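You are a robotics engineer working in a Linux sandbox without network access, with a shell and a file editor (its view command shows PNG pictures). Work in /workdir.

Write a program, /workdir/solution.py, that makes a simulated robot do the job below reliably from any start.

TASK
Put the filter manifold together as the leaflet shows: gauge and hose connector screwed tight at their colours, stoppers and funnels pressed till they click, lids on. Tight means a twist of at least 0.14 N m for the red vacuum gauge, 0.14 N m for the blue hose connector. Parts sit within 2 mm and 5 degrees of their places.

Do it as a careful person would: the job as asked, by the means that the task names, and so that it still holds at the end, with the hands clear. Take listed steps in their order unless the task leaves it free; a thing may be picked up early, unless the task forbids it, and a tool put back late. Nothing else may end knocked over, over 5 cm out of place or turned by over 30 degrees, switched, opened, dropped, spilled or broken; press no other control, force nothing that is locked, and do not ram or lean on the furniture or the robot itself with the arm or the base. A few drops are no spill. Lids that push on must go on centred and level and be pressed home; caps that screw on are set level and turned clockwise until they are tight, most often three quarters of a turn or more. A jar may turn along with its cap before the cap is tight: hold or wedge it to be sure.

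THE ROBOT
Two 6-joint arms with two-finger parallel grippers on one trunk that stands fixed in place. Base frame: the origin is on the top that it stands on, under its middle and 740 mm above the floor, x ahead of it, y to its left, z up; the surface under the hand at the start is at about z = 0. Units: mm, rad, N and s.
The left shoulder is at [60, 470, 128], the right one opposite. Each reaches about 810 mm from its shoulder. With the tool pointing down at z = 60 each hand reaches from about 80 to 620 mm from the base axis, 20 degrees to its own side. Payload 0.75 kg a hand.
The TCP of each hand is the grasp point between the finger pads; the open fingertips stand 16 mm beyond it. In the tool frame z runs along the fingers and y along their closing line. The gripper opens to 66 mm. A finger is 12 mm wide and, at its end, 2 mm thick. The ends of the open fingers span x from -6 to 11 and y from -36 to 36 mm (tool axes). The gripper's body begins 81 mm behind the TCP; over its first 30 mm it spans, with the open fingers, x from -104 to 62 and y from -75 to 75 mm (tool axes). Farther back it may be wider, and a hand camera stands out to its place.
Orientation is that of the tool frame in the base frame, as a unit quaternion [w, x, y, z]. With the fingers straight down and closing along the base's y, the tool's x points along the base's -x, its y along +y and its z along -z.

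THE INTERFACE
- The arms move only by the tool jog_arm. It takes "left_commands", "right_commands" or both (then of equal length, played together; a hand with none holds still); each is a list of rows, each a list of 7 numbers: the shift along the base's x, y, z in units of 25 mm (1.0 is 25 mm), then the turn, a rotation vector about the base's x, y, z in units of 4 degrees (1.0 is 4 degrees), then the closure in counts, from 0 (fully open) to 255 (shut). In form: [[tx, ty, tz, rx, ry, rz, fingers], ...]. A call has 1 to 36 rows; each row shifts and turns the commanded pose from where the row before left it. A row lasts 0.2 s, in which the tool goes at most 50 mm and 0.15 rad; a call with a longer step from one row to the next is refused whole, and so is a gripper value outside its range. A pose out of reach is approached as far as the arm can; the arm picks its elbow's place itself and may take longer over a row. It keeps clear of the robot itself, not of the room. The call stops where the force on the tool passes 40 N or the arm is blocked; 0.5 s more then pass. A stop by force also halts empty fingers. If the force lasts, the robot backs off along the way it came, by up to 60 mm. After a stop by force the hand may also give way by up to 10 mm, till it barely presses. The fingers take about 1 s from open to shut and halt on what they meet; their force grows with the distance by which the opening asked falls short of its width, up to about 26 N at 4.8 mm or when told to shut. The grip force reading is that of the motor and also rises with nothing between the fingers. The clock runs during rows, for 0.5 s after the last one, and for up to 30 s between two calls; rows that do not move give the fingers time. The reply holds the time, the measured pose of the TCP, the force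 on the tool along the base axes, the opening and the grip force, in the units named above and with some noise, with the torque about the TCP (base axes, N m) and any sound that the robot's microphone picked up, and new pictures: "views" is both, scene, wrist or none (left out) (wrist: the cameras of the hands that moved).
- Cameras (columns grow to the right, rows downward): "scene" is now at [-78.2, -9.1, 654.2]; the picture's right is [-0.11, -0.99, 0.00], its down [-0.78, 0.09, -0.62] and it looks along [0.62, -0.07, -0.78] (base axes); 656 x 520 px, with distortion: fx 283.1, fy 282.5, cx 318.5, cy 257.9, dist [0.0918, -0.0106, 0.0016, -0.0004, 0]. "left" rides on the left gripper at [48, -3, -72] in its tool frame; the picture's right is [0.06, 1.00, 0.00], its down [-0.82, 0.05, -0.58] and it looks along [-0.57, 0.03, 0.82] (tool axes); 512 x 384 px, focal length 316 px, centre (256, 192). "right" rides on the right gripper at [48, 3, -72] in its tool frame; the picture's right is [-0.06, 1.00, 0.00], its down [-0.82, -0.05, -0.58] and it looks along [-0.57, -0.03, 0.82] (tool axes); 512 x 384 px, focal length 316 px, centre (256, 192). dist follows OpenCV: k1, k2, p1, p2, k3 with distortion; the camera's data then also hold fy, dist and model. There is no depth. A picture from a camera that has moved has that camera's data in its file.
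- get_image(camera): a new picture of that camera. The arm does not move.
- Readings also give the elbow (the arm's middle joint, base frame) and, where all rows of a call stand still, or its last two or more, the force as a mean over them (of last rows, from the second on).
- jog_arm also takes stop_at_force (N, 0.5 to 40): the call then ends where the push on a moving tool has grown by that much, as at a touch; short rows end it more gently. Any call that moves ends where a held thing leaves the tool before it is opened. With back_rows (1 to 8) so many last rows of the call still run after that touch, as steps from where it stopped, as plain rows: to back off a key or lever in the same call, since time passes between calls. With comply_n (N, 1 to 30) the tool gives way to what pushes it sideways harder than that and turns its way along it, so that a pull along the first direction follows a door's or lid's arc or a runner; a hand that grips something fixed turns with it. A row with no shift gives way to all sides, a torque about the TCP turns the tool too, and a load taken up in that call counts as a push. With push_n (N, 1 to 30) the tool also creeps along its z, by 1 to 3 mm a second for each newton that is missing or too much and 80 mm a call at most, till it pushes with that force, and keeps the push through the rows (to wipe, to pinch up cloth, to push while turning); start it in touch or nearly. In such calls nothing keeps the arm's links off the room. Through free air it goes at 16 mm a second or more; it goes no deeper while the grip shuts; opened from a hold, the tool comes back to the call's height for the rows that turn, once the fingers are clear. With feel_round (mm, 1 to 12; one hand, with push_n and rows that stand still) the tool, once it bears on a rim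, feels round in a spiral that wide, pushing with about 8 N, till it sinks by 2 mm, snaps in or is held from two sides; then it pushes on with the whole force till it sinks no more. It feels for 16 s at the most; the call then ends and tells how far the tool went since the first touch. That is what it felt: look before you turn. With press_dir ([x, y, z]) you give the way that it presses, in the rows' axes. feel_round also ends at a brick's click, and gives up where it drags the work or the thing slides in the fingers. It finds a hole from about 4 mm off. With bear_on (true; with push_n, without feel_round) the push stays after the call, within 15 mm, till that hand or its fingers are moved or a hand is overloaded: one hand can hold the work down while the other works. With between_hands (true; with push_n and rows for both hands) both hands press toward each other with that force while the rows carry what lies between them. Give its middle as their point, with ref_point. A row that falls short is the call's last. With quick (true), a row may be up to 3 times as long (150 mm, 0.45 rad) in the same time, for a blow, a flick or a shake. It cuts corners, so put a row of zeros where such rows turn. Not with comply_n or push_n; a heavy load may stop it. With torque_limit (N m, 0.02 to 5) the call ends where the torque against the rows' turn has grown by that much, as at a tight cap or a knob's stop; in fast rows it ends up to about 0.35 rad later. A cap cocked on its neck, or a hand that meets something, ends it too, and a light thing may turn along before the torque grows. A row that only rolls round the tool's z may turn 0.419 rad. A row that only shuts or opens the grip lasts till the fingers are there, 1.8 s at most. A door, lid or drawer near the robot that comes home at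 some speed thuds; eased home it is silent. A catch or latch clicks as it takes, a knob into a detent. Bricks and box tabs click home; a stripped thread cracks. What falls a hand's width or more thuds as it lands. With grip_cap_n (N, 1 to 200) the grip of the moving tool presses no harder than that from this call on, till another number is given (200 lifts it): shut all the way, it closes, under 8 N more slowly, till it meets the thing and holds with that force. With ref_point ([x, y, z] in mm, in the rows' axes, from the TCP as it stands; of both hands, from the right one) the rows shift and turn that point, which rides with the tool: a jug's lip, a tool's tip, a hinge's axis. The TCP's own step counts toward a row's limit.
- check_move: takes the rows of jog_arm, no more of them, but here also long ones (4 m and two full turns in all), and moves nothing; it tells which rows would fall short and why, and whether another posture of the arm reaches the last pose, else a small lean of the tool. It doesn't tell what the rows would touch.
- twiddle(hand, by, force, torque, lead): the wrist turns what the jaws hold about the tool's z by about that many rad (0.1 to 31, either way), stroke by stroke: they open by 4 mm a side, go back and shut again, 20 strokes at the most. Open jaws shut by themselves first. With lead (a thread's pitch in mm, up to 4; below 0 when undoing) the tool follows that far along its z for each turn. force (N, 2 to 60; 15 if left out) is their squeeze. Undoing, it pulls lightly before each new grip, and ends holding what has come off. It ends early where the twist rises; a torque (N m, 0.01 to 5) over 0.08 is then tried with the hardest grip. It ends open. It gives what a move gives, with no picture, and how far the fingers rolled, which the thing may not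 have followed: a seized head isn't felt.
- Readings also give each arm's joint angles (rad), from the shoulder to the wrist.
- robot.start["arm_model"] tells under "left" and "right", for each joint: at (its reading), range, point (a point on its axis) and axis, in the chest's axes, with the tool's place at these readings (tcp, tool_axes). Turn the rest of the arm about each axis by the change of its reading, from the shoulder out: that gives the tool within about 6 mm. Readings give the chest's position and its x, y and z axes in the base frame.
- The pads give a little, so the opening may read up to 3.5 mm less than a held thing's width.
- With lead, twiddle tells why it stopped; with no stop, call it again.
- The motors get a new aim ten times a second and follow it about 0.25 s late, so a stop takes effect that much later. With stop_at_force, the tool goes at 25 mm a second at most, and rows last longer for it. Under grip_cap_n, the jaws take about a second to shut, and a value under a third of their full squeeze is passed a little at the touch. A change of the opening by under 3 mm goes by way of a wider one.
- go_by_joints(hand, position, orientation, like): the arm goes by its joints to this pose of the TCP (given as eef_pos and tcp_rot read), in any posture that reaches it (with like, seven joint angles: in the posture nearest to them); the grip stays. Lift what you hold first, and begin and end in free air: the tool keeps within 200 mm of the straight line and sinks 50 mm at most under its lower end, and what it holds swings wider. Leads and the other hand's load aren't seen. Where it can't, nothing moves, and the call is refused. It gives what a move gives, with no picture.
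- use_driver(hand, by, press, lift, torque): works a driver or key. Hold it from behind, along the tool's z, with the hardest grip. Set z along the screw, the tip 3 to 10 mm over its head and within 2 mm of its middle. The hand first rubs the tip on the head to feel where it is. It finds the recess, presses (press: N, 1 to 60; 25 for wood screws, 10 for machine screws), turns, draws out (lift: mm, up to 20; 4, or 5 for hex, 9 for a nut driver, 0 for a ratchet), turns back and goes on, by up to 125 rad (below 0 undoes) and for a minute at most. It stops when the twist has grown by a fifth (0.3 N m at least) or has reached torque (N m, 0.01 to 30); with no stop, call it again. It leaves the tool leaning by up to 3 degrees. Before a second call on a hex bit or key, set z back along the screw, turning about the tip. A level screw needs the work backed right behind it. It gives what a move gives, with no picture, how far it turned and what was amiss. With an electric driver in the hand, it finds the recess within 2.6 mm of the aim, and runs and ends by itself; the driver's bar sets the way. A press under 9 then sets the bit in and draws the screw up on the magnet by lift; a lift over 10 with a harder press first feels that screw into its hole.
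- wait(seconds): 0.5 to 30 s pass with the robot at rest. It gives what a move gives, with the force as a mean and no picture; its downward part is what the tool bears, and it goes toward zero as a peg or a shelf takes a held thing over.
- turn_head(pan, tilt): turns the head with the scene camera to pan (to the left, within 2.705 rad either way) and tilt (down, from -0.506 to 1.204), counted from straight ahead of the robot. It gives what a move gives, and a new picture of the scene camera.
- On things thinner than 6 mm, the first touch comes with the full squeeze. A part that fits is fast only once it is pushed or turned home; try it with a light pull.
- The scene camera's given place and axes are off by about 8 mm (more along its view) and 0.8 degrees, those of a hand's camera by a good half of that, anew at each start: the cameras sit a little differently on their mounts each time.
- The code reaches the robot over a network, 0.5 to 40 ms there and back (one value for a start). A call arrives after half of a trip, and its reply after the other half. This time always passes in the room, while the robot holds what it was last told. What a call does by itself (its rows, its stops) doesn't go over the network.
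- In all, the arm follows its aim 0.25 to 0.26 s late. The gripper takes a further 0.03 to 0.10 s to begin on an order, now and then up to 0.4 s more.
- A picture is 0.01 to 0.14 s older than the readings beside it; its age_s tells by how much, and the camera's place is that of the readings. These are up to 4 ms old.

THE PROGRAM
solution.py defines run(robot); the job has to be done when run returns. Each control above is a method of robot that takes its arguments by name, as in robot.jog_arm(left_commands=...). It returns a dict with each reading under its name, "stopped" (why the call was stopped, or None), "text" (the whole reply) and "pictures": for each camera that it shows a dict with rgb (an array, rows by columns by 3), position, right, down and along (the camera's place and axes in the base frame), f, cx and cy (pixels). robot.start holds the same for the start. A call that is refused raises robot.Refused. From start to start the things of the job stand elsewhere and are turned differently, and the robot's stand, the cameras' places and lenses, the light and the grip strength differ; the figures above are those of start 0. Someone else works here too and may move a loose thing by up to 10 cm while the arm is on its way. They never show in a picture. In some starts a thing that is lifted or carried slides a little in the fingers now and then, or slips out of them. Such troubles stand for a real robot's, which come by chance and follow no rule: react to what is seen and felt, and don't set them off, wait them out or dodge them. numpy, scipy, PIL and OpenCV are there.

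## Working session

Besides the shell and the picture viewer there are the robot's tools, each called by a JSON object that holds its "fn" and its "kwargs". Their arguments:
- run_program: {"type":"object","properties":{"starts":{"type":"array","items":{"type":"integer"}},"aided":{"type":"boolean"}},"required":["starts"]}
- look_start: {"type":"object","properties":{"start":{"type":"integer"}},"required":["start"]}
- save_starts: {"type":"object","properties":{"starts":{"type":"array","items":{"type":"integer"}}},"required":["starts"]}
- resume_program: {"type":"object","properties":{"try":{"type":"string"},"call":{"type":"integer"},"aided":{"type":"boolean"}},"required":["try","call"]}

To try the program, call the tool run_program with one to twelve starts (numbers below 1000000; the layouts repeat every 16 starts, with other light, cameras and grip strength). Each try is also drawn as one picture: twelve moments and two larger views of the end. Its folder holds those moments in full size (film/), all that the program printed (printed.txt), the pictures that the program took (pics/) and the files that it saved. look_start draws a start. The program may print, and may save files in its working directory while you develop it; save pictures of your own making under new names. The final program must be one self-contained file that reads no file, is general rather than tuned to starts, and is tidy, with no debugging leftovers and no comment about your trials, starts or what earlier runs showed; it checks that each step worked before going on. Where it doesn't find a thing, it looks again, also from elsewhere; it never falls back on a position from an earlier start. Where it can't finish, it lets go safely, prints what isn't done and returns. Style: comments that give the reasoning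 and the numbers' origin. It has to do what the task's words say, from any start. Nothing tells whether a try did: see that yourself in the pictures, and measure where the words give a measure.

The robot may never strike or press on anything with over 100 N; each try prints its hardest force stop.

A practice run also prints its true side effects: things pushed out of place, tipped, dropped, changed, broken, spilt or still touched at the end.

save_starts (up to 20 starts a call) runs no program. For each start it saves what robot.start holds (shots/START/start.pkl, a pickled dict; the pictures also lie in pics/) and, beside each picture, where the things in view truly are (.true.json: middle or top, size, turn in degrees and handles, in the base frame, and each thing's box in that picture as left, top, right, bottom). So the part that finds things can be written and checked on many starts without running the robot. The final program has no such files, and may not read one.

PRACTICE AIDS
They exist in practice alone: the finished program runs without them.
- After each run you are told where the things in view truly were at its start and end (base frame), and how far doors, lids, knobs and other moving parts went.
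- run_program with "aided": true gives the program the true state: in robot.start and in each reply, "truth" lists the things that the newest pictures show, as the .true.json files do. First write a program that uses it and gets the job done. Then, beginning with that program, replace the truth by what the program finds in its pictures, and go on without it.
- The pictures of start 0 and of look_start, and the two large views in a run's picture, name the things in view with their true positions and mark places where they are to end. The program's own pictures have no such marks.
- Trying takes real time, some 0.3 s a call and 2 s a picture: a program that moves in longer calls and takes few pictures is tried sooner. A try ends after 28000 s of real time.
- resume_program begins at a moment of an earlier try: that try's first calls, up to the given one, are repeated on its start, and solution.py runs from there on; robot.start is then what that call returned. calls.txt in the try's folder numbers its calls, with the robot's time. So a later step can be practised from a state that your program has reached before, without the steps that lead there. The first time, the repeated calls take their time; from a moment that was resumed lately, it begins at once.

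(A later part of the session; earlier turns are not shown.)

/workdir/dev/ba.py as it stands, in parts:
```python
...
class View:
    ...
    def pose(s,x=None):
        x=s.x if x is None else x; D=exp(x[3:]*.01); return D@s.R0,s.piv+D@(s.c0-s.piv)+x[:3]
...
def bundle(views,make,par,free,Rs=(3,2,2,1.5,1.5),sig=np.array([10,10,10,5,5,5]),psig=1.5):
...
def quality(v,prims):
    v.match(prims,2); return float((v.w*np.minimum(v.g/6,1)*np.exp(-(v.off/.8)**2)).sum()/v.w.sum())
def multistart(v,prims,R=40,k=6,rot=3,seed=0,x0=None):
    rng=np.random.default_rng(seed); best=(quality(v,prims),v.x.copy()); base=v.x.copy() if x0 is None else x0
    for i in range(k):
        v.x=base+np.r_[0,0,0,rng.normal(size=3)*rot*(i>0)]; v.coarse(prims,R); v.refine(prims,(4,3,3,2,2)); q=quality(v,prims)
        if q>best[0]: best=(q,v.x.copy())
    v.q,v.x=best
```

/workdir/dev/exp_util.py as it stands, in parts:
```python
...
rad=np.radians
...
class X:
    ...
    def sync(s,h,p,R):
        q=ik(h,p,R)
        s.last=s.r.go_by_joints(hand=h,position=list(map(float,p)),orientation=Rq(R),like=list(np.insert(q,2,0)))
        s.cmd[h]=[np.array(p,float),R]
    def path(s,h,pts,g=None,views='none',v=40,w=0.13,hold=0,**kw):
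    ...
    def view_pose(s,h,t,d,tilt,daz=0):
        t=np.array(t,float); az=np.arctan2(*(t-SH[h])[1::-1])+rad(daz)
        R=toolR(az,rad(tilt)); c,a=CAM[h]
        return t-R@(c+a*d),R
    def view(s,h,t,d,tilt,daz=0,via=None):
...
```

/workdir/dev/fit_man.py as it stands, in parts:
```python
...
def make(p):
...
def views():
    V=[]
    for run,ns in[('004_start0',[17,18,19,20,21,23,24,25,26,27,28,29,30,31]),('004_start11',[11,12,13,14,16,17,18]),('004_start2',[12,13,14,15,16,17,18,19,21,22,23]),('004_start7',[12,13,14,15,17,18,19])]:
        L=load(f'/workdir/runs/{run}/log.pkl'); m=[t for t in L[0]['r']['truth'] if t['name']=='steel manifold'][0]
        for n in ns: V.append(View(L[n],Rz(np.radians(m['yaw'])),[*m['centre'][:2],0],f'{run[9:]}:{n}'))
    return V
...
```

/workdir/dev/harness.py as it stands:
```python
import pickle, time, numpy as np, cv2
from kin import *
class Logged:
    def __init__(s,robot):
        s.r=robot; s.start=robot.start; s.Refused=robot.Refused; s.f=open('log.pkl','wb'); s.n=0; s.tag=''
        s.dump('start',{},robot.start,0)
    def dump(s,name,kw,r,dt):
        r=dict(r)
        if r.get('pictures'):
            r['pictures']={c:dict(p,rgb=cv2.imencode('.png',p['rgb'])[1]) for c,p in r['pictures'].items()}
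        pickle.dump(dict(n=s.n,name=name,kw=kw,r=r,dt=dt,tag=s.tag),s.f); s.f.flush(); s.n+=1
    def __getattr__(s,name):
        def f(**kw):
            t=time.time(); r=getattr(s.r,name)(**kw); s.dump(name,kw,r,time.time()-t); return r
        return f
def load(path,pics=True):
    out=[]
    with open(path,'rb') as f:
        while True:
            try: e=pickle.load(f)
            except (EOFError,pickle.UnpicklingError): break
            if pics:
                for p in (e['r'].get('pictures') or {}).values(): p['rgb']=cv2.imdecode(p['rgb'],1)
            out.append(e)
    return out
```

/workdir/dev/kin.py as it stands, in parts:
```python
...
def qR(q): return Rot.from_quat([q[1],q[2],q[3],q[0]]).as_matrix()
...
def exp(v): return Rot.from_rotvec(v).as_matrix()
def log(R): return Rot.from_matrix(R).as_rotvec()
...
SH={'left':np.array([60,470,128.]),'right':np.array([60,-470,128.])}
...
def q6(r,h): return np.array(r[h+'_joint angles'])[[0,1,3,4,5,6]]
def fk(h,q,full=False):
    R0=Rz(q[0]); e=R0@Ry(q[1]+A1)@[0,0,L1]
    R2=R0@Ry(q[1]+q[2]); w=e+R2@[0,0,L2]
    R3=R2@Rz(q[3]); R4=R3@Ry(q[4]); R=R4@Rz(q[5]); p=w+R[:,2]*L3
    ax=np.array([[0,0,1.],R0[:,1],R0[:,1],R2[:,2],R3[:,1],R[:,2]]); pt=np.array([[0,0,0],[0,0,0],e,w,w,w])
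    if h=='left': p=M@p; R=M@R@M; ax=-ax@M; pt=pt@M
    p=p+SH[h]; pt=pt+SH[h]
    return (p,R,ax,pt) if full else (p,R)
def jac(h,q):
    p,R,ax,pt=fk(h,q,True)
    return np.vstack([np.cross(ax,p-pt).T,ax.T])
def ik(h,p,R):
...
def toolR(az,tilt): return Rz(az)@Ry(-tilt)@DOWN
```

View /workdir/tmp/a.png

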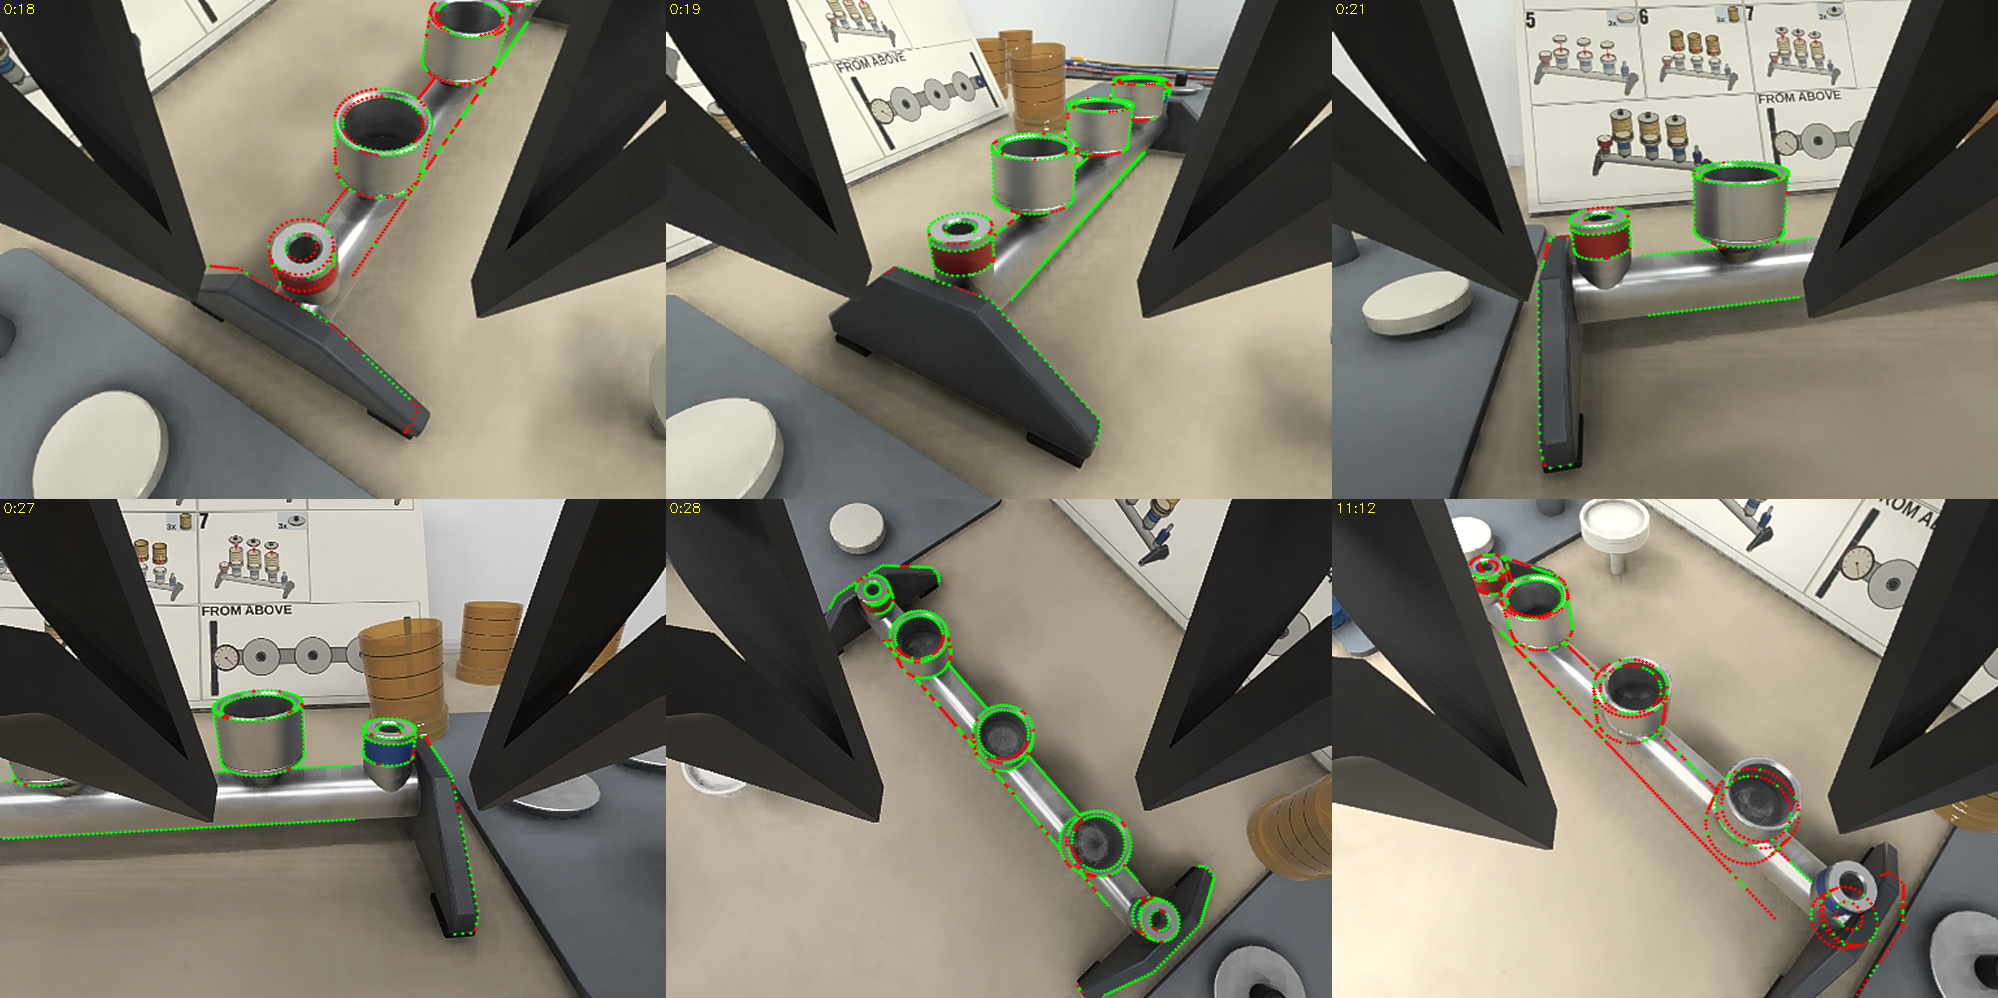

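```bash
cd /workdir/dev; cat > kerr.py <<'E'
from fit_man import *
par,xs=pickle.load(open('/workdir/tmp/man.pkl','rb'))
V=views()
for v,(n,x) in zip(V,xs): v.x=x
k=161/par['fo']
for a in par: par[a]=75-(75-par[a])*k if a in('ct','cb','pt','b0','b1','tz','fb','fe','ft') else par[a]*k
for v in V:
    R,c=v.pose(); c2=(c-[0,0,75])*k+[0,0,75]; v.x[:3]+=c2-c; v.q=quality(v,make(par))
    if v.q<.6: multistart(v,make(par),R=60,k=14,seed=3,rot=6,x0=np.zeros(6))
bundle([v for v in V if v.q>.55],make,par,[k for k in par if k not in('ct','fo','crc','phc','fb')])
out=[]
for v in V:
    q=quality(v,make(par)); R,c=v.pose(); R=v.Rw@R; c=v.Rw@c+v.pw; r=v.e['r']; qq=q6(r,v.h); Rt=qR(r[v.h+'_tcp_rot']); p=np.array(r[v.h+'_eef_pos'])
    D=R@v.cam.R.T; pt=c+D@(p-v.cam.c); H=Rz(qq[0]*(1 if v.h=='right' else -1))
    print(v.name,v.h[0],f'{q:.2f}','q',qq,'dp(rad,tan,z)',(H.T@(pt-p)).round(1),'dr',np.degrees(H.T@log(D)).round(1),'elb',(H.T@(r[v.h+'_elbow']-fk(v.h,qq,True)[3][2])).round(1))
    out.append(dict(name=v.name,h=v.h,q=qq,R=R,c=c,R0=v.cam.R,c0=v.cam.c,p=p,Rt=Rt,qual=q,F=r[v.h+'_ft_force']))
pickle.dump((par,out),open('/workdir/tmp/kerr.pkl','wb'))
E
python3 kerr.py
```

```text
{'cs': 82.76, 'ps': 138.26, 'cr': 18.01, 'cri': 14.99, 'cb': 51.44, 'pr': 11.13, 'pt': 61.98, 'ph': 5.37, 'b0': 49.36, 'b1': 59.21, 'tr': 12.51, 'tz': 29.94, 'cz': 1.11, 'pz': 0.65, 'fi': 151.95, 'fw': 59.92, 'fe': 13.47, 'ft': 47.46, 'fy': 20.06} rms 0.25
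0:17 l 0.69 q [1.01 0.85 0.64 0.   2.03 0.01] dp(rad,tan,z) [-2.9 -0.1  3.7] dr [ 1.9 -0.6 -2.4] elb [-1.4  3.  -2. ]
0:18 l 0.72 q [1.01 0.45 1.35 0.   1.39 0.01] dp(rad,tan,z) [-3.2  0.7  1.8] dr [ 2.9 -0.4 -3.3] elb [-2.   0.8  0.7]
0:19 l 0.76 q [ 1.01  0.16  1.92 -0.    0.67  0.01] dp(rad,tan,z) [-3.1 -2.1 -0.2] dr [ 3.5 -0.7 -3.5] elb [-0.7 -3.   0.8]
0:20 l 0.78 q [ 1.15  0.39  1.43 -0.15  1.25  1.06] dp(rad,tan,z) [-0.7 -4.7  2.1] dr [ 3.  -0.1 -3.3] elb [-2.5 -2.4  0.9]
0:21 l 0.82 q [ 1.31  0.37  1.67 -0.56  1.01  1.46] dp(rad,tan,z) [ 3.9 -7.3  2.7] dr [ 2.4  1.1 -3. ] elb [-3.7 -1.2 -0.5]
0:23 r 0.70 q [0.79 0.39 1.37 0.   1.82 0.  ] dp(rad,tan,z) [-2.8  1.4  9.1] dr [ 0.  -0.1 -0.4] elb [-0.5  0.4  1.8]
0:24 r 0.72 q [0.8  0.03 1.89 0.   1.25 0.01] dp(rad,tan,z) [-6.6  1.8  6.8] dr [-0.  -0.2 -0.3] elb [-0.6  0.1  2.3]
0:25 r 0.86 q [ 0.8  -0.26  2.35 -0.01  0.64  0.02] dp(rad,tan,z) [-8.7  1.9  3.6] dr [ 0.2 -0.1 -0.5] elb [-2.7 -0.7 -0.3]
0:26 r 0.79 q [ 0.99 -0.01  1.96 -0.16  1.11  1.05] dp(rad,tan,z) [-1.8  6.5  5.5] dr [ 0.1 -0.1 -0.4] elb [-1.8  0.4 -0.3]
0:27 r 0.85 q [ 1.22 -0.02  2.17 -0.62  0.93  1.58] dp(rad,tan,z) [-0.6  8.4  2.6] dr [ 0.6  0.  -0.6] elb [ 0.3  0.6 -1.3]
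0:28 r 0.73 q [0.97 0.55 0.85 0.   2.1  0.02] dp(rad,tan,z) [-2.3  2.7  9.4] dr [-0.1 -0.1 -0.3] elb [-0.2 -0.2 -0.2]
0:29 r 0.75 q [0.97 0.1  1.59 0.   1.49 0.02] dp(rad,tan,z) [-5.4  2.1  8.2] dr [ 0.2  0.2 -0.4] elb [-0.8  0.7 -1.5]
0:30 r 0.81 q [ 1.26  0.11  1.63 -0.15  1.34  1.11] dp(rad,tan,z) [-0.6  7.7  6. ] dr [ 0.2 -0.  -0.4] elb [0.7 2.6 1.1]
0:31 r 0.86 q [ 1.52  0.2   1.75 -0.55  1.23  1.72] dp(rad,tan,z) [2.2 8.1 3.7] dr [ 0.8 -0.2 -0.3] elb [-3.4  2.2 -0.5]
11:11 r 0.74 q [ 1.11  0.48  1.07 -0.06  2.03  0.19] dp(rad,tan,z) [-2.7 -0.6  6.3] dr [ 0.9  2.2 -4.3] elb [ 1.1 -1.3 -2.8]
11:12 r 0.44 q [ 1.13  0.11  1.66 -0.07  1.49  0.25] dp(rad,tan,z) [-4.8 -4.   4.2] dr [ 2.5  1.8 -3.8] elb [-4.2  0.2  0.9]
11:13 r 0.78 q [ 1.34  0.13  1.66 -0.13  1.39  1.26] dp(rad,tan,z) [-3.6 -4.6  3.8] dr [ 2.1  1.5 -5.2] elb [-2.3  0.2 -1.3]
11:14 r 0.78 q [ 1.58  0.2   1.75 -0.47  1.28  1.83] dp(rad,tan,z) [-7.6 -7.9  3.4] dr [ 1.8  0.1 -5.8] elb [-3.5 -3.5 -0.8]
11:16 l 0.69 q [1.19 0.35 1.36 0.   1.28 0.01] dp(rad,tan,z) [ 5.4 -4.5  6. ] dr [ 5.3 -1.6 -3.2] elb [ 1.5  1.2 -0.4]
11:17 l 0.75 q [ 1.38  0.58  1.   -0.14  1.49  0.98] dp(rad,tan,z) [ 8.7 -9.3  7.4] dr [ 5.7 -1.7 -2.8] elb [-1.9  3.4  1.8]
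11:18 l 0.81 q [ 1.57  0.58  1.2  -0.52  1.29  1.47] dp(rad,tan,z) [ 15.4 -14.3  12.8] dr [ 5.  -1.1 -4.4] elb [-3.5 -0.8  2. ]
2:12 r 0.63 q [ 1.25  0.7   0.71 -0.1   2.13  0.42] dp(rad,tan,z) [ 2.9 -5.4  7.2] dr [-2.1  0.6 -0.3] elb [ 0.2  1.1 -1.4]
2:13 r 0.67 q [ 1.28  0.25  1.49 -0.12  1.49  0.53] dp(rad,tan,z) [ 0.2 -6.5  7.3] dr [-1.9  0.8 -0.1] elb [ 0.7 -2.6  1.5]
2:14 r 0.67 q [ 1.12 -0.06  2.04 -0.02  0.86  0.05] dp(rad,tan,z) [-0.9 -6.5  6.1] dr [-1.5  0.7  0.2] elb [-2.7  0.9 -0.3]
2:15 r 0.68 q [ 0.92 -0.13  2.4   0.82  0.38 -0.92] dp(rad,tan,z) [-1.4 -3.8  5.7] dr [-1.6  1.4  0.6] elb [ 1.8 -2.6  2.2]
2:16 r 0.65 q [ 1.53  0.63  0.98 -0.1   1.92  0.45] dp(rad,tan,z) [ 2.3 -5.9  6.6] dr [-2.1  0.6 -0.1] elb [ 0.3 -0.1  1.1]
2:17 r 0.73 q [ 1.56  0.33  1.54 -0.12  1.38  0.54] dp(rad,tan,z) [-0.8 -6.3  5.4] dr [-1.9  0.5  0.1] elb [ 0.6 -1.7 -0.3]
2:18 r 0.76 q [ 1.59  0.08  1.97 -0.25  0.85  0.7 ] dp(rad,tan,z) [-3.1 -5.6  5.1] dr [-1.6  0.8  0.2] elb [0.9 0.2 0.2]
2:19 r 0.68 q [ 1.63 -0.02  2.32 -0.86  0.35  1.37] dp(rad,tan,z) [-5.1 -4.   4.1] dr [-1.2  1.  -0. ] elb [ 0.8 -0.9 -0.8]
2:21 l 0.76 q [1.19 0.33 1.32 0.   1.5  0.02] dp(rad,tan,z) [-12.    1.8   6.6] dr [-2.7  1.9  2.4] elb [-0.1 -0.8  1.3]
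2:22 l 0.85 q [ 1.02  0.1   1.83  0.2   0.96 -0.6 ] dp(rad,tan,z) [-10.7   6.3   4.7] dr [-2.9  2.4  2.6] elb [-0.5 -1.3 -0.1]
2:23 l 0.47 q [ 0.82  0.06  2.17  0.92  0.61 -1.48] dp(rad,tan,z) [18.  -2.  -1.4] dr [1.1 0.3 1.1] elb [-1.8  1.8  0.6]
7:12 r 0.71 q [0.98 0.66 0.77 0.   2.08 0.01] dp(rad,tan,z) [ 2.5 -0.2 -2.8] dr [-2.4 -0.4 -1.1] elb [-0.1  2.7 -0.5]
7:13 r 0.72 q [0.99 0.22 1.52 0.   1.43 0.01] dp(rad,tan,z) [ 2.9 -1.8 -3.1] dr [-1.9 -0.5 -0.3] elb [-0.4 -2.   1. ]
7:14 r 0.76 q [ 0.81 -0.02  1.98  0.21  0.92 -0.63] dp(rad,tan,z) [ 2.8  0.9 -3.5] dr [-1.7  0.3  0.4] elb [ 0.   0.8 -1.6]
7:15 r 0.69 q [ 0.57 -0.06  2.31  0.95  0.63 -1.57] dp(rad,tan,z) [-0.4  4.8 -9.1] dr [0.4 0.3 1.2] elb [-4.1 -0.7 -0.9]
7:17 l 0.82 q [ 1.1   0.37  1.33 -0.    1.28  0.01] dp(rad,tan,z) [ 3.1 -3.3 -5. ] dr [ 0.6  0.1 -2.8] elb [-2.   1.  -1.1]
7:18 l 0.77 q [ 0.96  0.3   1.57  0.18  1.01 -0.56] dp(rad,tan,z) [ 2.8 -4.6 -4.4] dr [ 1.1 -0.1 -2.8] elb [-0.3 -0.9  1.4]
7:19 l 0.74 q [ 0.8   0.24  1.94  0.83  0.62 -1.33] dp(rad,tan,z) [ 2.7 -5.3 -1.2] dr [ 2.1 -0.4 -2.4] elb [-1.2  0.4  0.3]
```

```bash
cd /workdir/dev; cat > fric.py <<'E'
from kin import *
from harness import load
import sys
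def cmds(L):
    cmd={}
    for e in L:
        kw=e['kw']
        if e['name']=='go_by_joints': cmd[kw['hand']]=[np.array(kw['position']),qR(kw['orientation'])]; yield e,kw['hand'],cmd[kw['hand']]
        if e['name']=='jog_arm':
            for h in cmd:
                if h+'_commands' in kw:
                    p,R=cmd[h]
                    for r in kw[h+'_commands']: p=p+np.array(r[:3])*25; R=exp(np.radians(r[3:6])*4)@R
                    cmd[h]=[p,R]; yield e,h,cmd[h]
if __name__=='__main__':
    L=load(f'/workdir/runs/{sys.argv[1]}/log.pkl',False); prev={}
    for e,h,(p,R) in cmds(L):
        r=e['r']; q=q6(r,h); qc=ik(h,p,R); J=jac(h,q); J[:3]/=1000
        tau=J.T@np.r_[r[h+'_ft_force'],r[h+'_torque']]
        print(e['n'],h[0],'moved',np.sign(qc-prev.get(h,qc)).astype(int),'lag mrad',((qc-q)*1000).round(0),'tau',tau); prev[h]=qc
E
python3 fric.py 004_start0 | head -36; python3 - <<'E'
import sys; sys.path.insert(0,'/workdir/dev')
from harness import load
for run in ('004_start11','004_start2','004_start7'):
    L=load(f'/workdir/runs/{run}/log.pkl',False); seen=set()
    for e in L:
        for t in e['r'].get('truth',[]):
            if ('gauge' in t['name'] or 'conn' in t['name']) and t['name'] not in seen: print(run,e['n'],t); seen.add(t['name'])
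L=load(f'/workdir/runs/004_start11/log.pkl',False); print(L[7]['r']['text'][:400])
E
```

```text
1 l moved [0 0 0 0 0 0] lag mrad [ -3. -31.   6.   0.  -6.   0.] tau [-0.02  0.02 -2.44  0.01 -1.34  0.02]
2 r moved [0 0 0 0 0 0] lag mrad [ -8. -27.   7.   2.  -6.  -6.] tau [ 0.11 -0.22 -2.56  0.12 -1.29  0.02]
4 l moved [ 1  1 -1  1  1  1] lag mrad [-3. -0. -7. -2.  4. -8.] tau [-0.16 -1.45 -0.99 -0.13  0.13 -0.  ]
5 l moved [ 1 -1  1 -1 -1  1] lag mrad [ -1. -39.  -4.  -0.   1.  -2.] tau [-0.25 -0.09 -3.05 -0.11 -1.96 -0.01]
6 l moved [ 1 -1  1 -1 -1  1] lag mrad [  1. -33.   3.  -5.  -9.   1.] tau [ 0.09  0.14 -2.45 -0.   -1.33 -0.01]
7 l moved [ 1 -1  1 -1 -1  1] lag mrad [  2. -29.   2.  -5. -10.   0.] tau [-0.08  0.29 -2.26 -0.04 -0.94 -0.03]
8 l moved [ 1  1 -1  1  1 -1] lag mrad [  4. -10.  11.  -1.  -6.  -0.] tau [ 0.11 -1.2  -1.16  0.06  0.09  0.  ]
9 l moved [ 1 -1  1 -1 -1  1] lag mrad [  3. -35.   1.  -2.   1.  -0.] tau [-0.19  0.   -2.39 -0.08 -1.37  0.01]
10 l moved [ 1 -1  1 -1 -1  1] lag mrad [  6. -20.   5.  -7. -13.   8.] tau [-0.43  0.24 -1.66 -0.1  -0.81  0.  ]
11 l moved [-1  1 -1  1  1 -1] lag mrad [-2. -7.  6. -2. -4.  2.] tau [ 0.28 -1.27 -1.1   0.13 -0.02 -0.05]
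12 l moved [ 1 -1  1 -1 -1  1] lag mrad [ -1. -43.   5.  -2.  -7.   5.] tau [ 0.01  0.27 -2.5   0.04 -1.68 -0.02]
13 l moved [ 1 -1  1 -1 -1  1] lag mrad [ -1. -38.   8.  -2. -11.   4.] tau [ 0.25  0.36 -2.36 -0.02 -1.2  -0.05]
14 l moved [-1  1 -1  1  1 -1] lag mrad [ -1. -18.  21.  -0. -11.   3.] tau [ 0.15 -0.83 -0.93  0.11 -0.19 -0.03]
15 l moved [ 1 -1  1 -1 -1  1] lag mrad [  3. -45.   6.  -2.  -2.   4.] tau [-0.09 -0.38 -2.98 -0.03 -1.78  0.01]
16 l moved [ 1  1 -1 -1  1  1] lag mrad [  3. -10.  -7.  -2.   1.   3.] tau [ 0.03  0.81  3.1  -0.01  1.72  0.01]
17 l moved [ 1  1 -1  1  1 -1] lag mrad [ -1. -27.  -9.  -0.   4.  -7.] tau [-0.09 -1.78 -2.77  0.04 -1.95 -0.04]
18 l moved [ 1 -1  1 -1 -1  1] lag mrad [ -0. -47.   4.  -2.  -4.   0.] tau [-0.07 -0.01 -2.77 -0.05 -2.02 -0.01]
19 l moved [ 1 -1  1 -1 -1  1] lag mrad [  3. -40.   5.  -3.  -9.   1.] tau [-0.21  0.06 -2.84 -0.   -1.58  0.04]
20 l moved [ 1  1 -1 -1  1  1] lag mrad [  2.  -6. -13.  -2.   1.   7.] tau [-0.88  0.9   3.09 -0.2   1.82 -0.04]
21 l moved [ 1 -1  1 -1 -1  1] lag mrad [  2. -44.   4. -14.  -3.   8.] tau [ 1.18  0.52 -2.34 -0.06 -1.71  0.01]
22 l moved [-1 -1  1  1  1 -1] lag mrad [-17. -25. -17.   2.  10. -16.] tau [-0.04  1.28  1.01 -0.07 -0.43  0.02]
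23 r moved [ 1  1 -1  1  1  1] lag mrad [ 3. -5.  1. -0.  0.  4.] tau [ 0.11 -1.11 -0.79 -0.05  0.17 -0.02]
24 r moved [ 1 -1  1 -1 -1  1] lag mrad [  1. -28.  -0.  -0.  -5.   1.] tau [-0.11 -0.17 -2.4  -0.02 -1.36  0.01]
25 r moved [ 1 -1  1 -1 -1  1] lag mrad [ -0. -21.   3.  -1. -12.   0.] tau [ 0.07 -0.11 -2.17  0.09 -1.05  0.04]
26 r moved [ 1  1 -1 -1  1  1] lag mrad [  1.  -0. -13.  -1.   0.   4.] tau [-0.06  0.17  2.07  0.06  1.13 -0.03]
27 r moved [ 1 -1  1 -1 -1  1] lag mrad [  1. -25.  -0.  -6.  -1.   3.] tau [ 0.47  0.11 -2.35 -0.4  -1.23  0.  ]
28 r moved [-1  1 -1  1  1 -1] lag mrad [ -2.  -5. -20.   2.   7.  -6.] tau [-0.03  0.85  3.03 -0.08  2.17  0.04]
29 r moved [ 1 -1  1 -1 -1  1] lag mrad [  2. -34.   1.  -2.  -3.  -1.] tau [-0.17 -0.15 -2.63 -0.07 -1.61 -0.02]
30 r moved [ 1  1  1 -1 -1  1] lag mrad [  0.  -0. -19.  -5.  -0.   2.] tau [-0.41  0.83  2.8   0.11  1.72 -0.01]
31 r moved [ 1  1  1 -1 -1  1] lag mrad [ 3. -3. -4. -9.  1.  3.] tau [-0.03 -1.14 -1.39 -0.42 -0.14 -0.03]
32 r moved [-1  1  1  1  1 -1] lag mrad [-3. -4. -3. -5.  4.  1.] tau [ 0.33 -0.81 -0.77  0.19  0.18 -0.01]
33 r moved [ 1 -1  1 -1 -1  1] lag mrad [  1. -27.  -1.  -2.  -2.   3.] tau [ 0.21 -0.37 -2.79  0.2  -1.4   0.01]
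34 r moved [ 1 -1  1 -1 -1  1] lag mrad [  5. -16.  -1.  -4.  -7.  11.] tau [-0.01  0.1  -2.11  0.04 -1.06  0.02]
clock: 9.7
left_eef_pos: [302.1, 328.3, 242.2]
left_tcp_rot: [-0.012, 0.297, 0.955, 0.003]
left_ft_force: [4.0, -3.0, 1.1]
left_torque: [0.0, -0.06, 0.01]
left_width: 66.0
left_grasp_force: 0.0
left_joint angles: [0.531, -0.243, 0.0, 1.785, 0.0, 1.623, -0.073]
left_elbow: [48.1, 477.4, 432.8]
right_eef_pos: [172.0, -329.5, 54.1]
right_tcp_rot: [-0.178, 0.69, -0.672, -0.199]
right_ft_force: [-5.5, 
```

```bash
cd /workdir; python3 - <<'E'
import sys; sys.path.insert(0,'/workdir/dev')
from harness import load
L=load(f'/workdir/runs/004_start11/log.pkl',False); t=L[7]['r']['text']; print([l for l in t.split('\n') if not l.startswith(('left_','right_'))], L[7]['r']['stopped'], [k for k in L[7]['r'] if not k.startswith(('left_','right_'))])
E
cat >> dev/exp_util.py <<'E'
def jrows(x,h,q,g=None,v=40,w=0.13):
    q0=ik(h,*x.cmd[h]); rows=[]
    if g is not None: x.g[h]=g
    for n in range(1,200):
        P=[fk(h,q0+(q-q0)*k/n) for k in range(n+1)]; P[0]=x.cmd[h]
        D=[(b[0]-a[0],log(b[1]@a[1].T)) for a,b in zip(P,P[1:])]
        if all(np.linalg.norm(d)<v and np.linalg.norm(r)<w for d,r in D): break
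    x.cmd[h]=list(P[-1])
    return [list(d/25)+list(np.degrees(r)/4)+[x.g[h]] for d,r in D]
def jgo(x,h,p,R,views='none',hold=0):
    q=ik(h,p,R)
    if q is None: return False
    rows=jrows(x,h,q)+[[0]*6+[x.g[h]]]*hold
    while rows:
        x.last=x.r.jog_arm(**{h+'_commands':rows[:36]},views=views if len(rows)<=36 else 'none'); rows=rows[36:]
    return True
E
cat > solution.py <<'E'
import sys; sys.path.insert(0,'/workdir/dev')
from exp_util import *
def run(robot):
    x=X(robot)
    T=robot.start['truth']
    man=[t for t in T if t['name']=='steel manifold'][0]; mc=np.array(man['centre']); yaw=rad(man['yaw']); u=np.array([np.cos(yaw),np.sin(yaw),0])
    key=tuple(mc[:2]); rng=np.random.default_rng(int(mc[0]))
    x.sync('left',[300,330,250],toolR(-0.6,0)); x.sync('right',[300,-330,250],toolR(0.6,0))
    x.r.get_image(camera='scene')
    def around(h,t,d,views):
        for i,(tilt,daz) in enumerate(views): x.view(h,t,d,tilt,daz,via=170 if i==0 else None)
    import builtins, exp_util; exp_util.print=lambda *a:None
    if key in((303,-147),(329,-116)):   # friction
        posts=[([330,-120,170],0),([300,-330,130],0),([360,-110,170],35)] if key==(303,-147) else [([420,-200,150],0),([200,-200,130],20),([340,-140,200],10)]
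        for p,tilt in posts:
            Q={}
            for h in('left','right'):
                pp=np.array(p)*([1,-1,1] if h=='left' else 1); R=toolR(np.arctan2(*(pp-SH[h])[1::-1]),rad(tilt)); jgo(x,h,pp,R); Q[h]=ik(h,pp,R)
            x.r.tag='fric'; d=np.zeros(6); s=np.ones(6)
            for i in range(70):
                flip=(rng.random(6)<.15)|(d*s>np.array([12,40,25,15,20,15])*1e-3); s[flip]*=-1
                if rng.random()>.15: d=d+s*rng.uniform(.3,1.7,6)*np.array([2.5,9,5,3,4,3])*1e-3
                x.last=x.r.jog_arm(**{h+'_commands':jrows(x,h,Q[h]+d) for h in Q})
            x.r.tag='wait'
            for w in(.5,1,2,4,8): x.r.wait(seconds=w)
            x.r.tag=''
        return
    if key==(323,-79): # 12
        around('right',[135,-265,22],140,[(-20,0),(0,0),(15,0),(20,-30)])
        around('right',[469,-191,40],170,[(-20,0),(0,0),(20,0),(35,0),(30,20)])
    if key==(277,-27): # 5
        around('right',[165,-270,25],140,[(-20,0),(0,0),(15,0),(20,-30)])
        around('right',[403,-230,45],170,[(-20,0),(0,0),(20,0),(20,30)])
    for h in('right','left'):
        c=x.cmd[h][0]; x.path(h,[([c[0],c[1],max(c[2],200)],None)]); n=0; x.r.tag='cal'
        while n<22:
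            t=mc+u*rng.uniform(-120,120)+[0,0,20]; p,R=x.view_pose(h,t,rng.uniform(190,330),rng.uniform(-20,35),rng.uniform(-110,110) if n%2 else rng.uniform(-30,30))
            q=ik(h,p,R)
            if q is None or p[2]<150 or p[0]<170 or p[0]>400 or q[4]<.6 or abs(q[5])>2.4 or fk(h,q,True)[3][3][0]>430 or fk(h,q,True)[3][3][0]<150 or (p-R[:,2]*90)[2]<190: continue
            jgo(x,h,p,R,views='wrist',hold=1); n+=1
        sg=1 if h=='left' else -1; x.r.tag=''; jgo(x,h,[300,330*sg,250],toolR(-0.6*sg,0))
E
```

```text
['clock: 9.7', "right hand out of reach, approached as far as the arm can: row 5 (row 5: the arm would meet the robot's body; short by 5.0 mm and 0.07 rad)", "right joints allow a turn about the tool's z of: [1.396, 0.0]", 'chest position: [0.0, 0.1, 127.9]', 'chest axes: [[1.0, 0.0, 0.0], [0.0, 1.0, 0.0], [0.0, 0.0, 1.0]]', 'head pan, tilt: [-0.175, 1.004]'] None ['stopped', 'text', 'clock', 'right hand out of reach, approached as far as the arm can', "right joints allow a turn about the tool's z of", 'chest position', 'chest axes', 'head pan, tilt', 'truth', 'pictures']
```

{"fn": "run_program", "kwargs": {"starts": [1,4,12,5,8], "aided": true}}

```text
start 1: the program ran to its end; ended at 229 s after 234 calls; force stops 0; side effects: none; picture: runs/005_start1/film.png
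truly, at the start (base frame, mm): steel manifold middle [303.0, -147.0, 38.0], turned -8.0 degrees; filter base middle [624.0, 207.0, 25.0], turned -164.0 degrees; glass frit middle [367.0, 323.0, 17.0], turned -90.0 degrees; funnel lid middle [367.0, -307.0, 19.0], turned -90.0 degrees; filter base middle [611.0, 327.0, 25.0], turned -101.0 degrees; glass frit middle [367.0, 235.0, 17.0], turned -90.0 degrees; funnel lid middle [367.0, -395.0, 19.0], turned -90.0 degrees; filter base middle [335.0, -1.0, 25.0], turned -24.0 degrees; glass frit middle [367.0, 147.0, 17.0], turned -90.0 degrees; funnel lid middle [355.0, -556.0, 16.0], turned 89.0 degrees; blue stopper middle [233.0, 253.0, 15.0], turned -165.0 degrees; filter funnel middle [455.0, -307.0, 45.0], turned -90.0 degrees; blue stopper middle [183.0, 166.0, 13.0], turned 134.0 degrees; filter funnel middle [517.0, -405.0, 42.0], turned 13.0 degrees; blue stopper middle [187.0, 68.0, 13.0], turned -61.0 degrees; filter funnel middle [628.0, -430.0, 39.0], turned -12.0 degrees
truly, at the end (base frame, mm): steel manifold middle [303.0, -147.0, 38.0], turned -8.0 degrees; filter base middle [624.0, 207.0, 25.0], turned -164.0 degrees; glass frit middle [367.0, 323.0, 17.0], turned -90.0 degrees; funnel lid middle [367.0, -307.0, 19.0], turned -90.0 degrees; filter base middle [611.0, 327.0, 25.0], turned -101.0 degrees; glass frit middle [367.0, 235.0, 17.0], turned -90.0 degrees; funnel lid middle [367.0, -395.0, 19.0], turned -90.0 degrees; filter base middle [335.0, -1.0, 25.0], turned -24.0 degrees; glass frit middle [367.0, 147.0, 17.0], turned -90.0 degrees; funnel lid middle [355.0, -556.0, 16.0], turned 89.0 degrees; blue stopper middle [233.0, 253.0, 15.0], turned -165.0 degrees; filter funnel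 middle [455.0, -307.0, 45.0], turned -90.0 degrees; blue stopper middle [183.0, 166.0, 13.0], turned 134.0 degrees; filter funnel middle [517.0, -405.0, 42.0], turned 13.0 degrees; blue stopper middle [187.0, 68.0, 13.0], turned -61.0 degrees; filter funnel middle [628.0, -430.0, 39.0], turned -12.0 degrees

start 4: the program ran to its end; ended at 225 s after 234 calls; force stops 0; side effects: none; picture: runs/005_start4/film.png
truly, at the start (base frame, mm): steel manifold middle [329.0, -116.0, 38.0], turned 24.0 degrees; filter base middle [465.0, 386.0, 25.0], turned -176.0 degrees; glass frit middle [367.0, 323.0, 17.0], turned -90.0 degrees; funnel lid middle [367.0, -307.0, 19.0], turned -90.0 degrees; filter base middle [595.0, 244.0, 25.0], turned -88.0 degrees; glass frit middle [367.0, 235.0, 17.0], turned -90.0 degrees; funnel lid middle [367.0, -395.0, 19.0], turned -90.0 degrees; filter base middle [348.0, 58.0, 25.0], turned 56.0 degrees; glass frit middle [367.0, 147.0, 17.0], turned -90.0 degrees; funnel lid middle [389.0, -479.0, 19.0], turned -96.0 degrees; blue stopper middle [202.0, 351.0, 13.0], turned 149.0 degrees; filter funnel middle [455.0, -307.0, 45.0], turned -90.0 degrees; blue stopper middle [292.0, 206.0, 19.0], turned -104.0 degrees; filter funnel middle [517.0, -399.0, 43.0], turned -118.0 degrees; blue stopper middle [167.0, 100.0, 13.0], turned -131.0 degrees; filter funnel middle [497.0, -529.0, 42.0], turned -91.0 degrees
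truly, at the end (base frame, mm): steel manifold middle [329.0, -116.0, 38.0], turned 24.0 degrees; filter base middle [465.0, 386.0, 25.0], turned -176.0 degrees; glass frit middle [367.0, 323.0, 17.0], turned -90.0 degrees; funnel lid middle [367.0, -307.0, 19.0], turned -90.0 degrees; filter base middle [595.0, 244.0, 25.0], turned -88.0 degrees; glass frit middle [367.0, 235.0, 17.0], turned -90.0 degrees; funnel lid middle [367.0, -395.0, 19.0], turned -90.0 degrees; filter base middle [348.0, 58.0, 25.0], turned 56.0 degrees; glass frit middle [367.0, 147.0, 17.0], turned -90.0 degrees; funnel lid middle [389.0, -479.0, 19.0], turned -96.0 degrees; blue stopper middle [202.0, 351.0, 13.0], turned 149.0 degrees; filter funnel middle [455.0, -307.0, 45.0], turned -90.0 degrees; blue stopper middle [292.0, 206.0, 19.0], turned -104.0 degrees; filter funnel middle [517.0, -399.0, 43.0], turned -118.0 degrees; blue stopper middle [167.0, 100.0, 13.0], turned -131.0 degrees; filter funnel middle [497.0, -529.0, 42.0], turned -91.0 degrees

start 12: the program ran to its end; ended at 140 s after 60 calls; force stops 0; side effects: none; picture: runs/005_start12/film.png
truly, at the start (base frame, mm): steel manifold middle [323.0, -79.0, 38.0], turned -88.0 degrees; filter base middle [538.0, 317.0, 25.0], turned -123.0 degrees; glass frit middle [367.0, 323.0, 17.0], turned -90.0 degrees; funnel lid middle [393.0, -308.0, 19.0], turned 145.0 degrees; filter base middle [263.0, 168.0, 31.0], turned 20.0 degrees; glass frit middle [367.0, 235.0, 17.0], turned -90.0 degrees; funnel lid middle [367.0, -395.0, 19.0], turned -90.0 degrees; filter base middle [458.0, 112.0, 31.0], turned 164.0 degrees; glass frit middle [367.0, 147.0, 17.0], turned -90.0 degrees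; funnel lid middle [367.0, -493.0, 19.0], turned -21.0 degrees; blue stopper middle [248.0, 380.0, 13.0], turned -143.0 degrees; filter funnel middle [469.0, -191.0, 39.0], turned 2.0 degrees; blue stopper middle [134.0, 197.0, 13.0], turned -51.0 degrees; filter funnel middle [455.0, -395.0, 45.0], turned -90.0 degrees; blue stopper middle [198.0, 211.0, 13.0], turned 96.0 degrees; filter funnel middle [455.0, -483.0, 45.0], turned -90.0 degrees
truly, at the end (base frame, mm): steel manifold middle [323.0, -79.0, 38.0], turned -88.0 degrees; filter base middle [538.0, 317.0, 25.0], turned -123.0 degrees; glass frit middle [367.0, 323.0, 17.0], turned -90.0 degrees; funnel lid middle [393.0, -308.0, 19.0], turned 145.0 degrees; filter base middle [263.0, 168.0, 31.0], turned 20.0 degrees; glass frit middle [367.0, 235.0, 17.0], turned -90.0 degrees; funnel lid middle [367.0, -395.0, 19.0], turned -90.0 degrees; filter base middle [458.0, 112.0, 31.0], turned 164.0 degrees; glass frit middle [367.0, 147.0, 17.0], turned -90.0 degrees; funnel lid middle [367.0, -493.0, 19.0], turned -21.0 degrees; blue stopper middle [248.0, 380.0, 13.0], turned -143.0 degrees; filter funnel middle [469.0, -191.0, 39.0], turned 2.0 degrees; blue stopper middle [134.0, 197.0, 13.0], turned -51.0 degrees; filter funnel middle [455.0, -395.0, 45.0], turned -90.0 degrees; blue stopper middle [198.0, 211.0, 13.0], turned 96.0 degrees; filter funnel middle [455.0, -483.0, 45.0], turned -90.0 degrees

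start 5: the program ran to its end; ended at 116 s after 59 calls; force stops 0; side effects: none; picture: runs/005_start5/film.png
truly, at the start (base frame, mm): steel manifold middle [277.0, -27.0, 38.0], turned -87.0 degrees; filter base middle [580.0, 339.0, 25.0], turned -10.0 degrees; glass frit middle [317.0, 373.0, 17.0], turned -90.0 degrees; funnel lid middle [317.0, -257.0, 19.0], turned -90.0 degrees; filter base middle [118.0, 285.0, 25.0], turned 75.0 degrees; glass frit middle [310.0, 286.0, 17.0], turned -90.0 degrees; funnel lid middle [297.0, -354.0, 19.0], turned -91.0 degrees; filter base middle [369.0, 282.0, 22.0], turned 90.0 degrees; glass frit middle [317.0, 197.0, 17.0], turned -90.0 degrees; funnel lid middle [317.0, -433.0, 19.0], turned -90.0 degrees; blue stopper middle [206.0, 398.0, 19.0], turned -95.0 degrees; filter funnel middle [403.0, -230.0, 45.0], turned 10.0 degrees; blue stopper middle [258.0, 263.0, 19.0], turned 2.0 degrees; filter funnel middle [405.0, -345.0, 45.0], turned -90.0 degrees; blue stopper middle [96.0, 145.0, 13.0], turned -46.0 degrees; filter funnel middle [434.0, -487.0, 42.0], turned -161.0 degrees
truly, at the end (base frame, mm): steel manifold middle [277.0, -27.0, 38.0], turned -87.0 degrees; filter base middle [580.0, 339.0, 25.0], turned -10.0 degrees; glass frit middle [317.0, 373.0, 17.0], turned -90.0 degrees; funnel lid middle [317.0, -257.0, 19.0], turned -90.0 degrees; filter base middle [118.0, 285.0, 25.0], turned 75.0 degrees; glass frit middle [310.0, 286.0, 17.0], turned -90.0 degrees; funnel lid middle [297.0, -354.0, 19.0], turned -91.0 degrees; filter base middle [369.0, 282.0, 22.0], turned 90.0 degrees; glass frit middle [317.0, 197.0, 17.0], turned -90.0 degrees; funnel lid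 middle [317.0, -433.0, 19.0], turned -90.0 degrees; blue stopper middle [206.0, 398.0, 19.0], turned -95.0 degrees; filter funnel middle [403.0, -230.0, 45.0], turned 10.0 degrees; blue stopper middle [258.0, 263.0, 19.0], turned 2.0 degrees; filter funnel middle [408.0, -346.0, 45.0], turned -92.0 degrees; blue stopper middle [96.0, 145.0, 13.0], turned -46.0 degrees; filter funnel middle [434.0, -487.0, 42.0], turned -161.0 degrees

start 8: the program ran to its end; ended at 86 s after 51 calls; force stops 0; side effects: none; picture: runs/005_start8/film.png
truly, at the start (base frame, mm): steel manifold middle [330.0, -30.0, 38.0], turned -90.0 degrees; filter base middle [429.0, 406.0, 31.0], turned -179.0 degrees; glass frit middle [367.0, 373.0, 17.0], turned -90.0 degrees; funnel lid middle [367.0, -257.0, 19.0], turned -90.0 degrees; filter base middle [441.0, -82.0, 25.0], turned 15.0 degrees; glass frit middle [367.0, 285.0, 17.0], turned -90.0 degrees; funnel lid middle [367.0, -345.0, 19.0], turned -90.0 degrees; filter base middle [443.0, 234.0, 31.0], turned -171.0 degrees; glass frit middle [367.0, 197.0, 17.0], turned -90.0 degrees; funnel lid middle [367.0, -433.0, 19.0], turned -90.0 degrees; blue stopper middle [232.0, 346.0, 15.0], turned -83.0 degrees; filter funnel middle [465.0, -189.0, 42.0], turned -41.0 degrees; blue stopper middle [250.0, 261.0, 19.0], turned 118.0 degrees; filter funnel middle [591.0, -342.0, 39.0], turned 152.0 degrees; blue stopper middle [194.0, 93.0, 13.0], turned -138.0 degrees; filter funnel middle [487.0, -483.0, 42.0], turned 82.0 degrees
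truly, at the end (base frame, mm): steel manifold middle [330.0, -30.0, 38.0], turned -90.0 degrees; filter base middle [429.0, 406.0, 31.0], turned -179.0 degrees; glass frit middle [367.0, 373.0, 17.0], turned -90.0 degrees; funnel lid middle [367.0, -257.0, 19.0], turned -90.0 degrees; filter base middle [441.0, -82.0, 25.0], turned 15.0 degrees; glass frit middle [367.0, 285.0, 17.0], turned -90.0 degrees; funnel lid middle [367.0, -345.0, 19.0], turned -90.0 degrees; filter base middle [443.0, 234.0, 31.0], turned -171.0 degrees; glass frit middle [367.0, 197.0, 17.0], turned -90.0 degrees; funnel lid middle [367.0, -433.0, 19.0], turned -90.0 degrees; blue stopper middle [232.0, 346.0, 15.0], turned -83.0 degrees; filter funnel middle [465.0, -189.0, 42.0], turned -41.0 degrees; blue stopper middle [250.0, 261.0, 19.0], turned 118.0 degrees; filter funnel middle [591.0, -342.0, 39.0], turned 152.0 degrees; blue stopper middle [194.0, 93.0, 13.0], turned -138.0 degrees; filter funnel middle [487.0, -483.0, 42.0], turned 82.0 degrees
```

```bash
cd /workdir/dev; python3 -c "import matplotlib" ; cat > fric2.py <<'E'
from fric import *
import cv2
rows=[]
for run,h,post in(('005_start1','right',0),('005_start1','left',2),('005_start4','right',1)):
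    L=load(f'/workdir/runs/{run}/log.pkl',False); D=[]
    for e,hh,(p,R) in cmds(L):
        if hh==h and e['tag']=='fric': D.append((ik(h,p,R),q6(e['r'],h)))
    D=np.array(D)[post*70:post*70+70]*1000; ims=[]
    print(run,h,D[0,0],[ (q6(e['r'],h)*1000-D[-1,0]).round(0) for e in L if e['tag']=='wait'][post*5:post*5+5:2])
    for j in range(6):
        im=np.full((260,310,3),255,np.uint8); m=D[:,0,j].mean(); k=[5,1.7,3,5,4,5][j]
        cv2.line(im,(0,130),(310,130),(200,200,200))
        for y,c in((D[:,0,j]-m,(255,0,0)),(D[:,1,j]-m,(0,0,255)),(D[:,0,j]-D[:,1,j],(0,160,0))):
            cv2.polylines(im,[np.stack([np.arange(70)*4.4,130-y*k],1).astype(np.int32)],False,c,1,cv2.LINE_AA)
        cv2.putText(im,f'j{j} +-{130/k:.0f}mrad',(3,12),0,.4,(0,0,0)); ims.append(im)
    rows.append(np.hstack(ims))
cv2.imwrite('/workdir/tmp/a.png',np.vstack(rows))
E
python3 fric2.py
```

```text
005_start1 right [ 917.41  295.65 1379.28    2.34 1477.87   -4.77] [array([ 1., 30.,  6., -1.,  7., -4.]), array([ 1., 30.,  4., -1.,  5., -4.]), array([ 1., 28.,  1., -1.,  4., -4.])]
005_start1 left [ 878.12   34.97 1862.77    1.99  648.3     1.91] [array([-1.,  1., 12., -4.,  4., -4.]), array([-1.,  3.,  8., -4.,  4., -2.]), array([-1.,  5.,  6., -6.,  4., -2.])]
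005_start4 right [1094.4  -324.61 2297.72    4.39  837.12    2.74] [array([ 1.,  5., -5., -2.,  5.,  2.]), array([-1.,  5., -4., -2.,  5.,  0.]), array([-1.,  7.,  0., -2.,  4.,  0.])]Traceback (most recent call last):
  File "<string>", line 1, in <module>
    import matplotlib
ModuleNotFoundError: No module named 'matplotlib'
```

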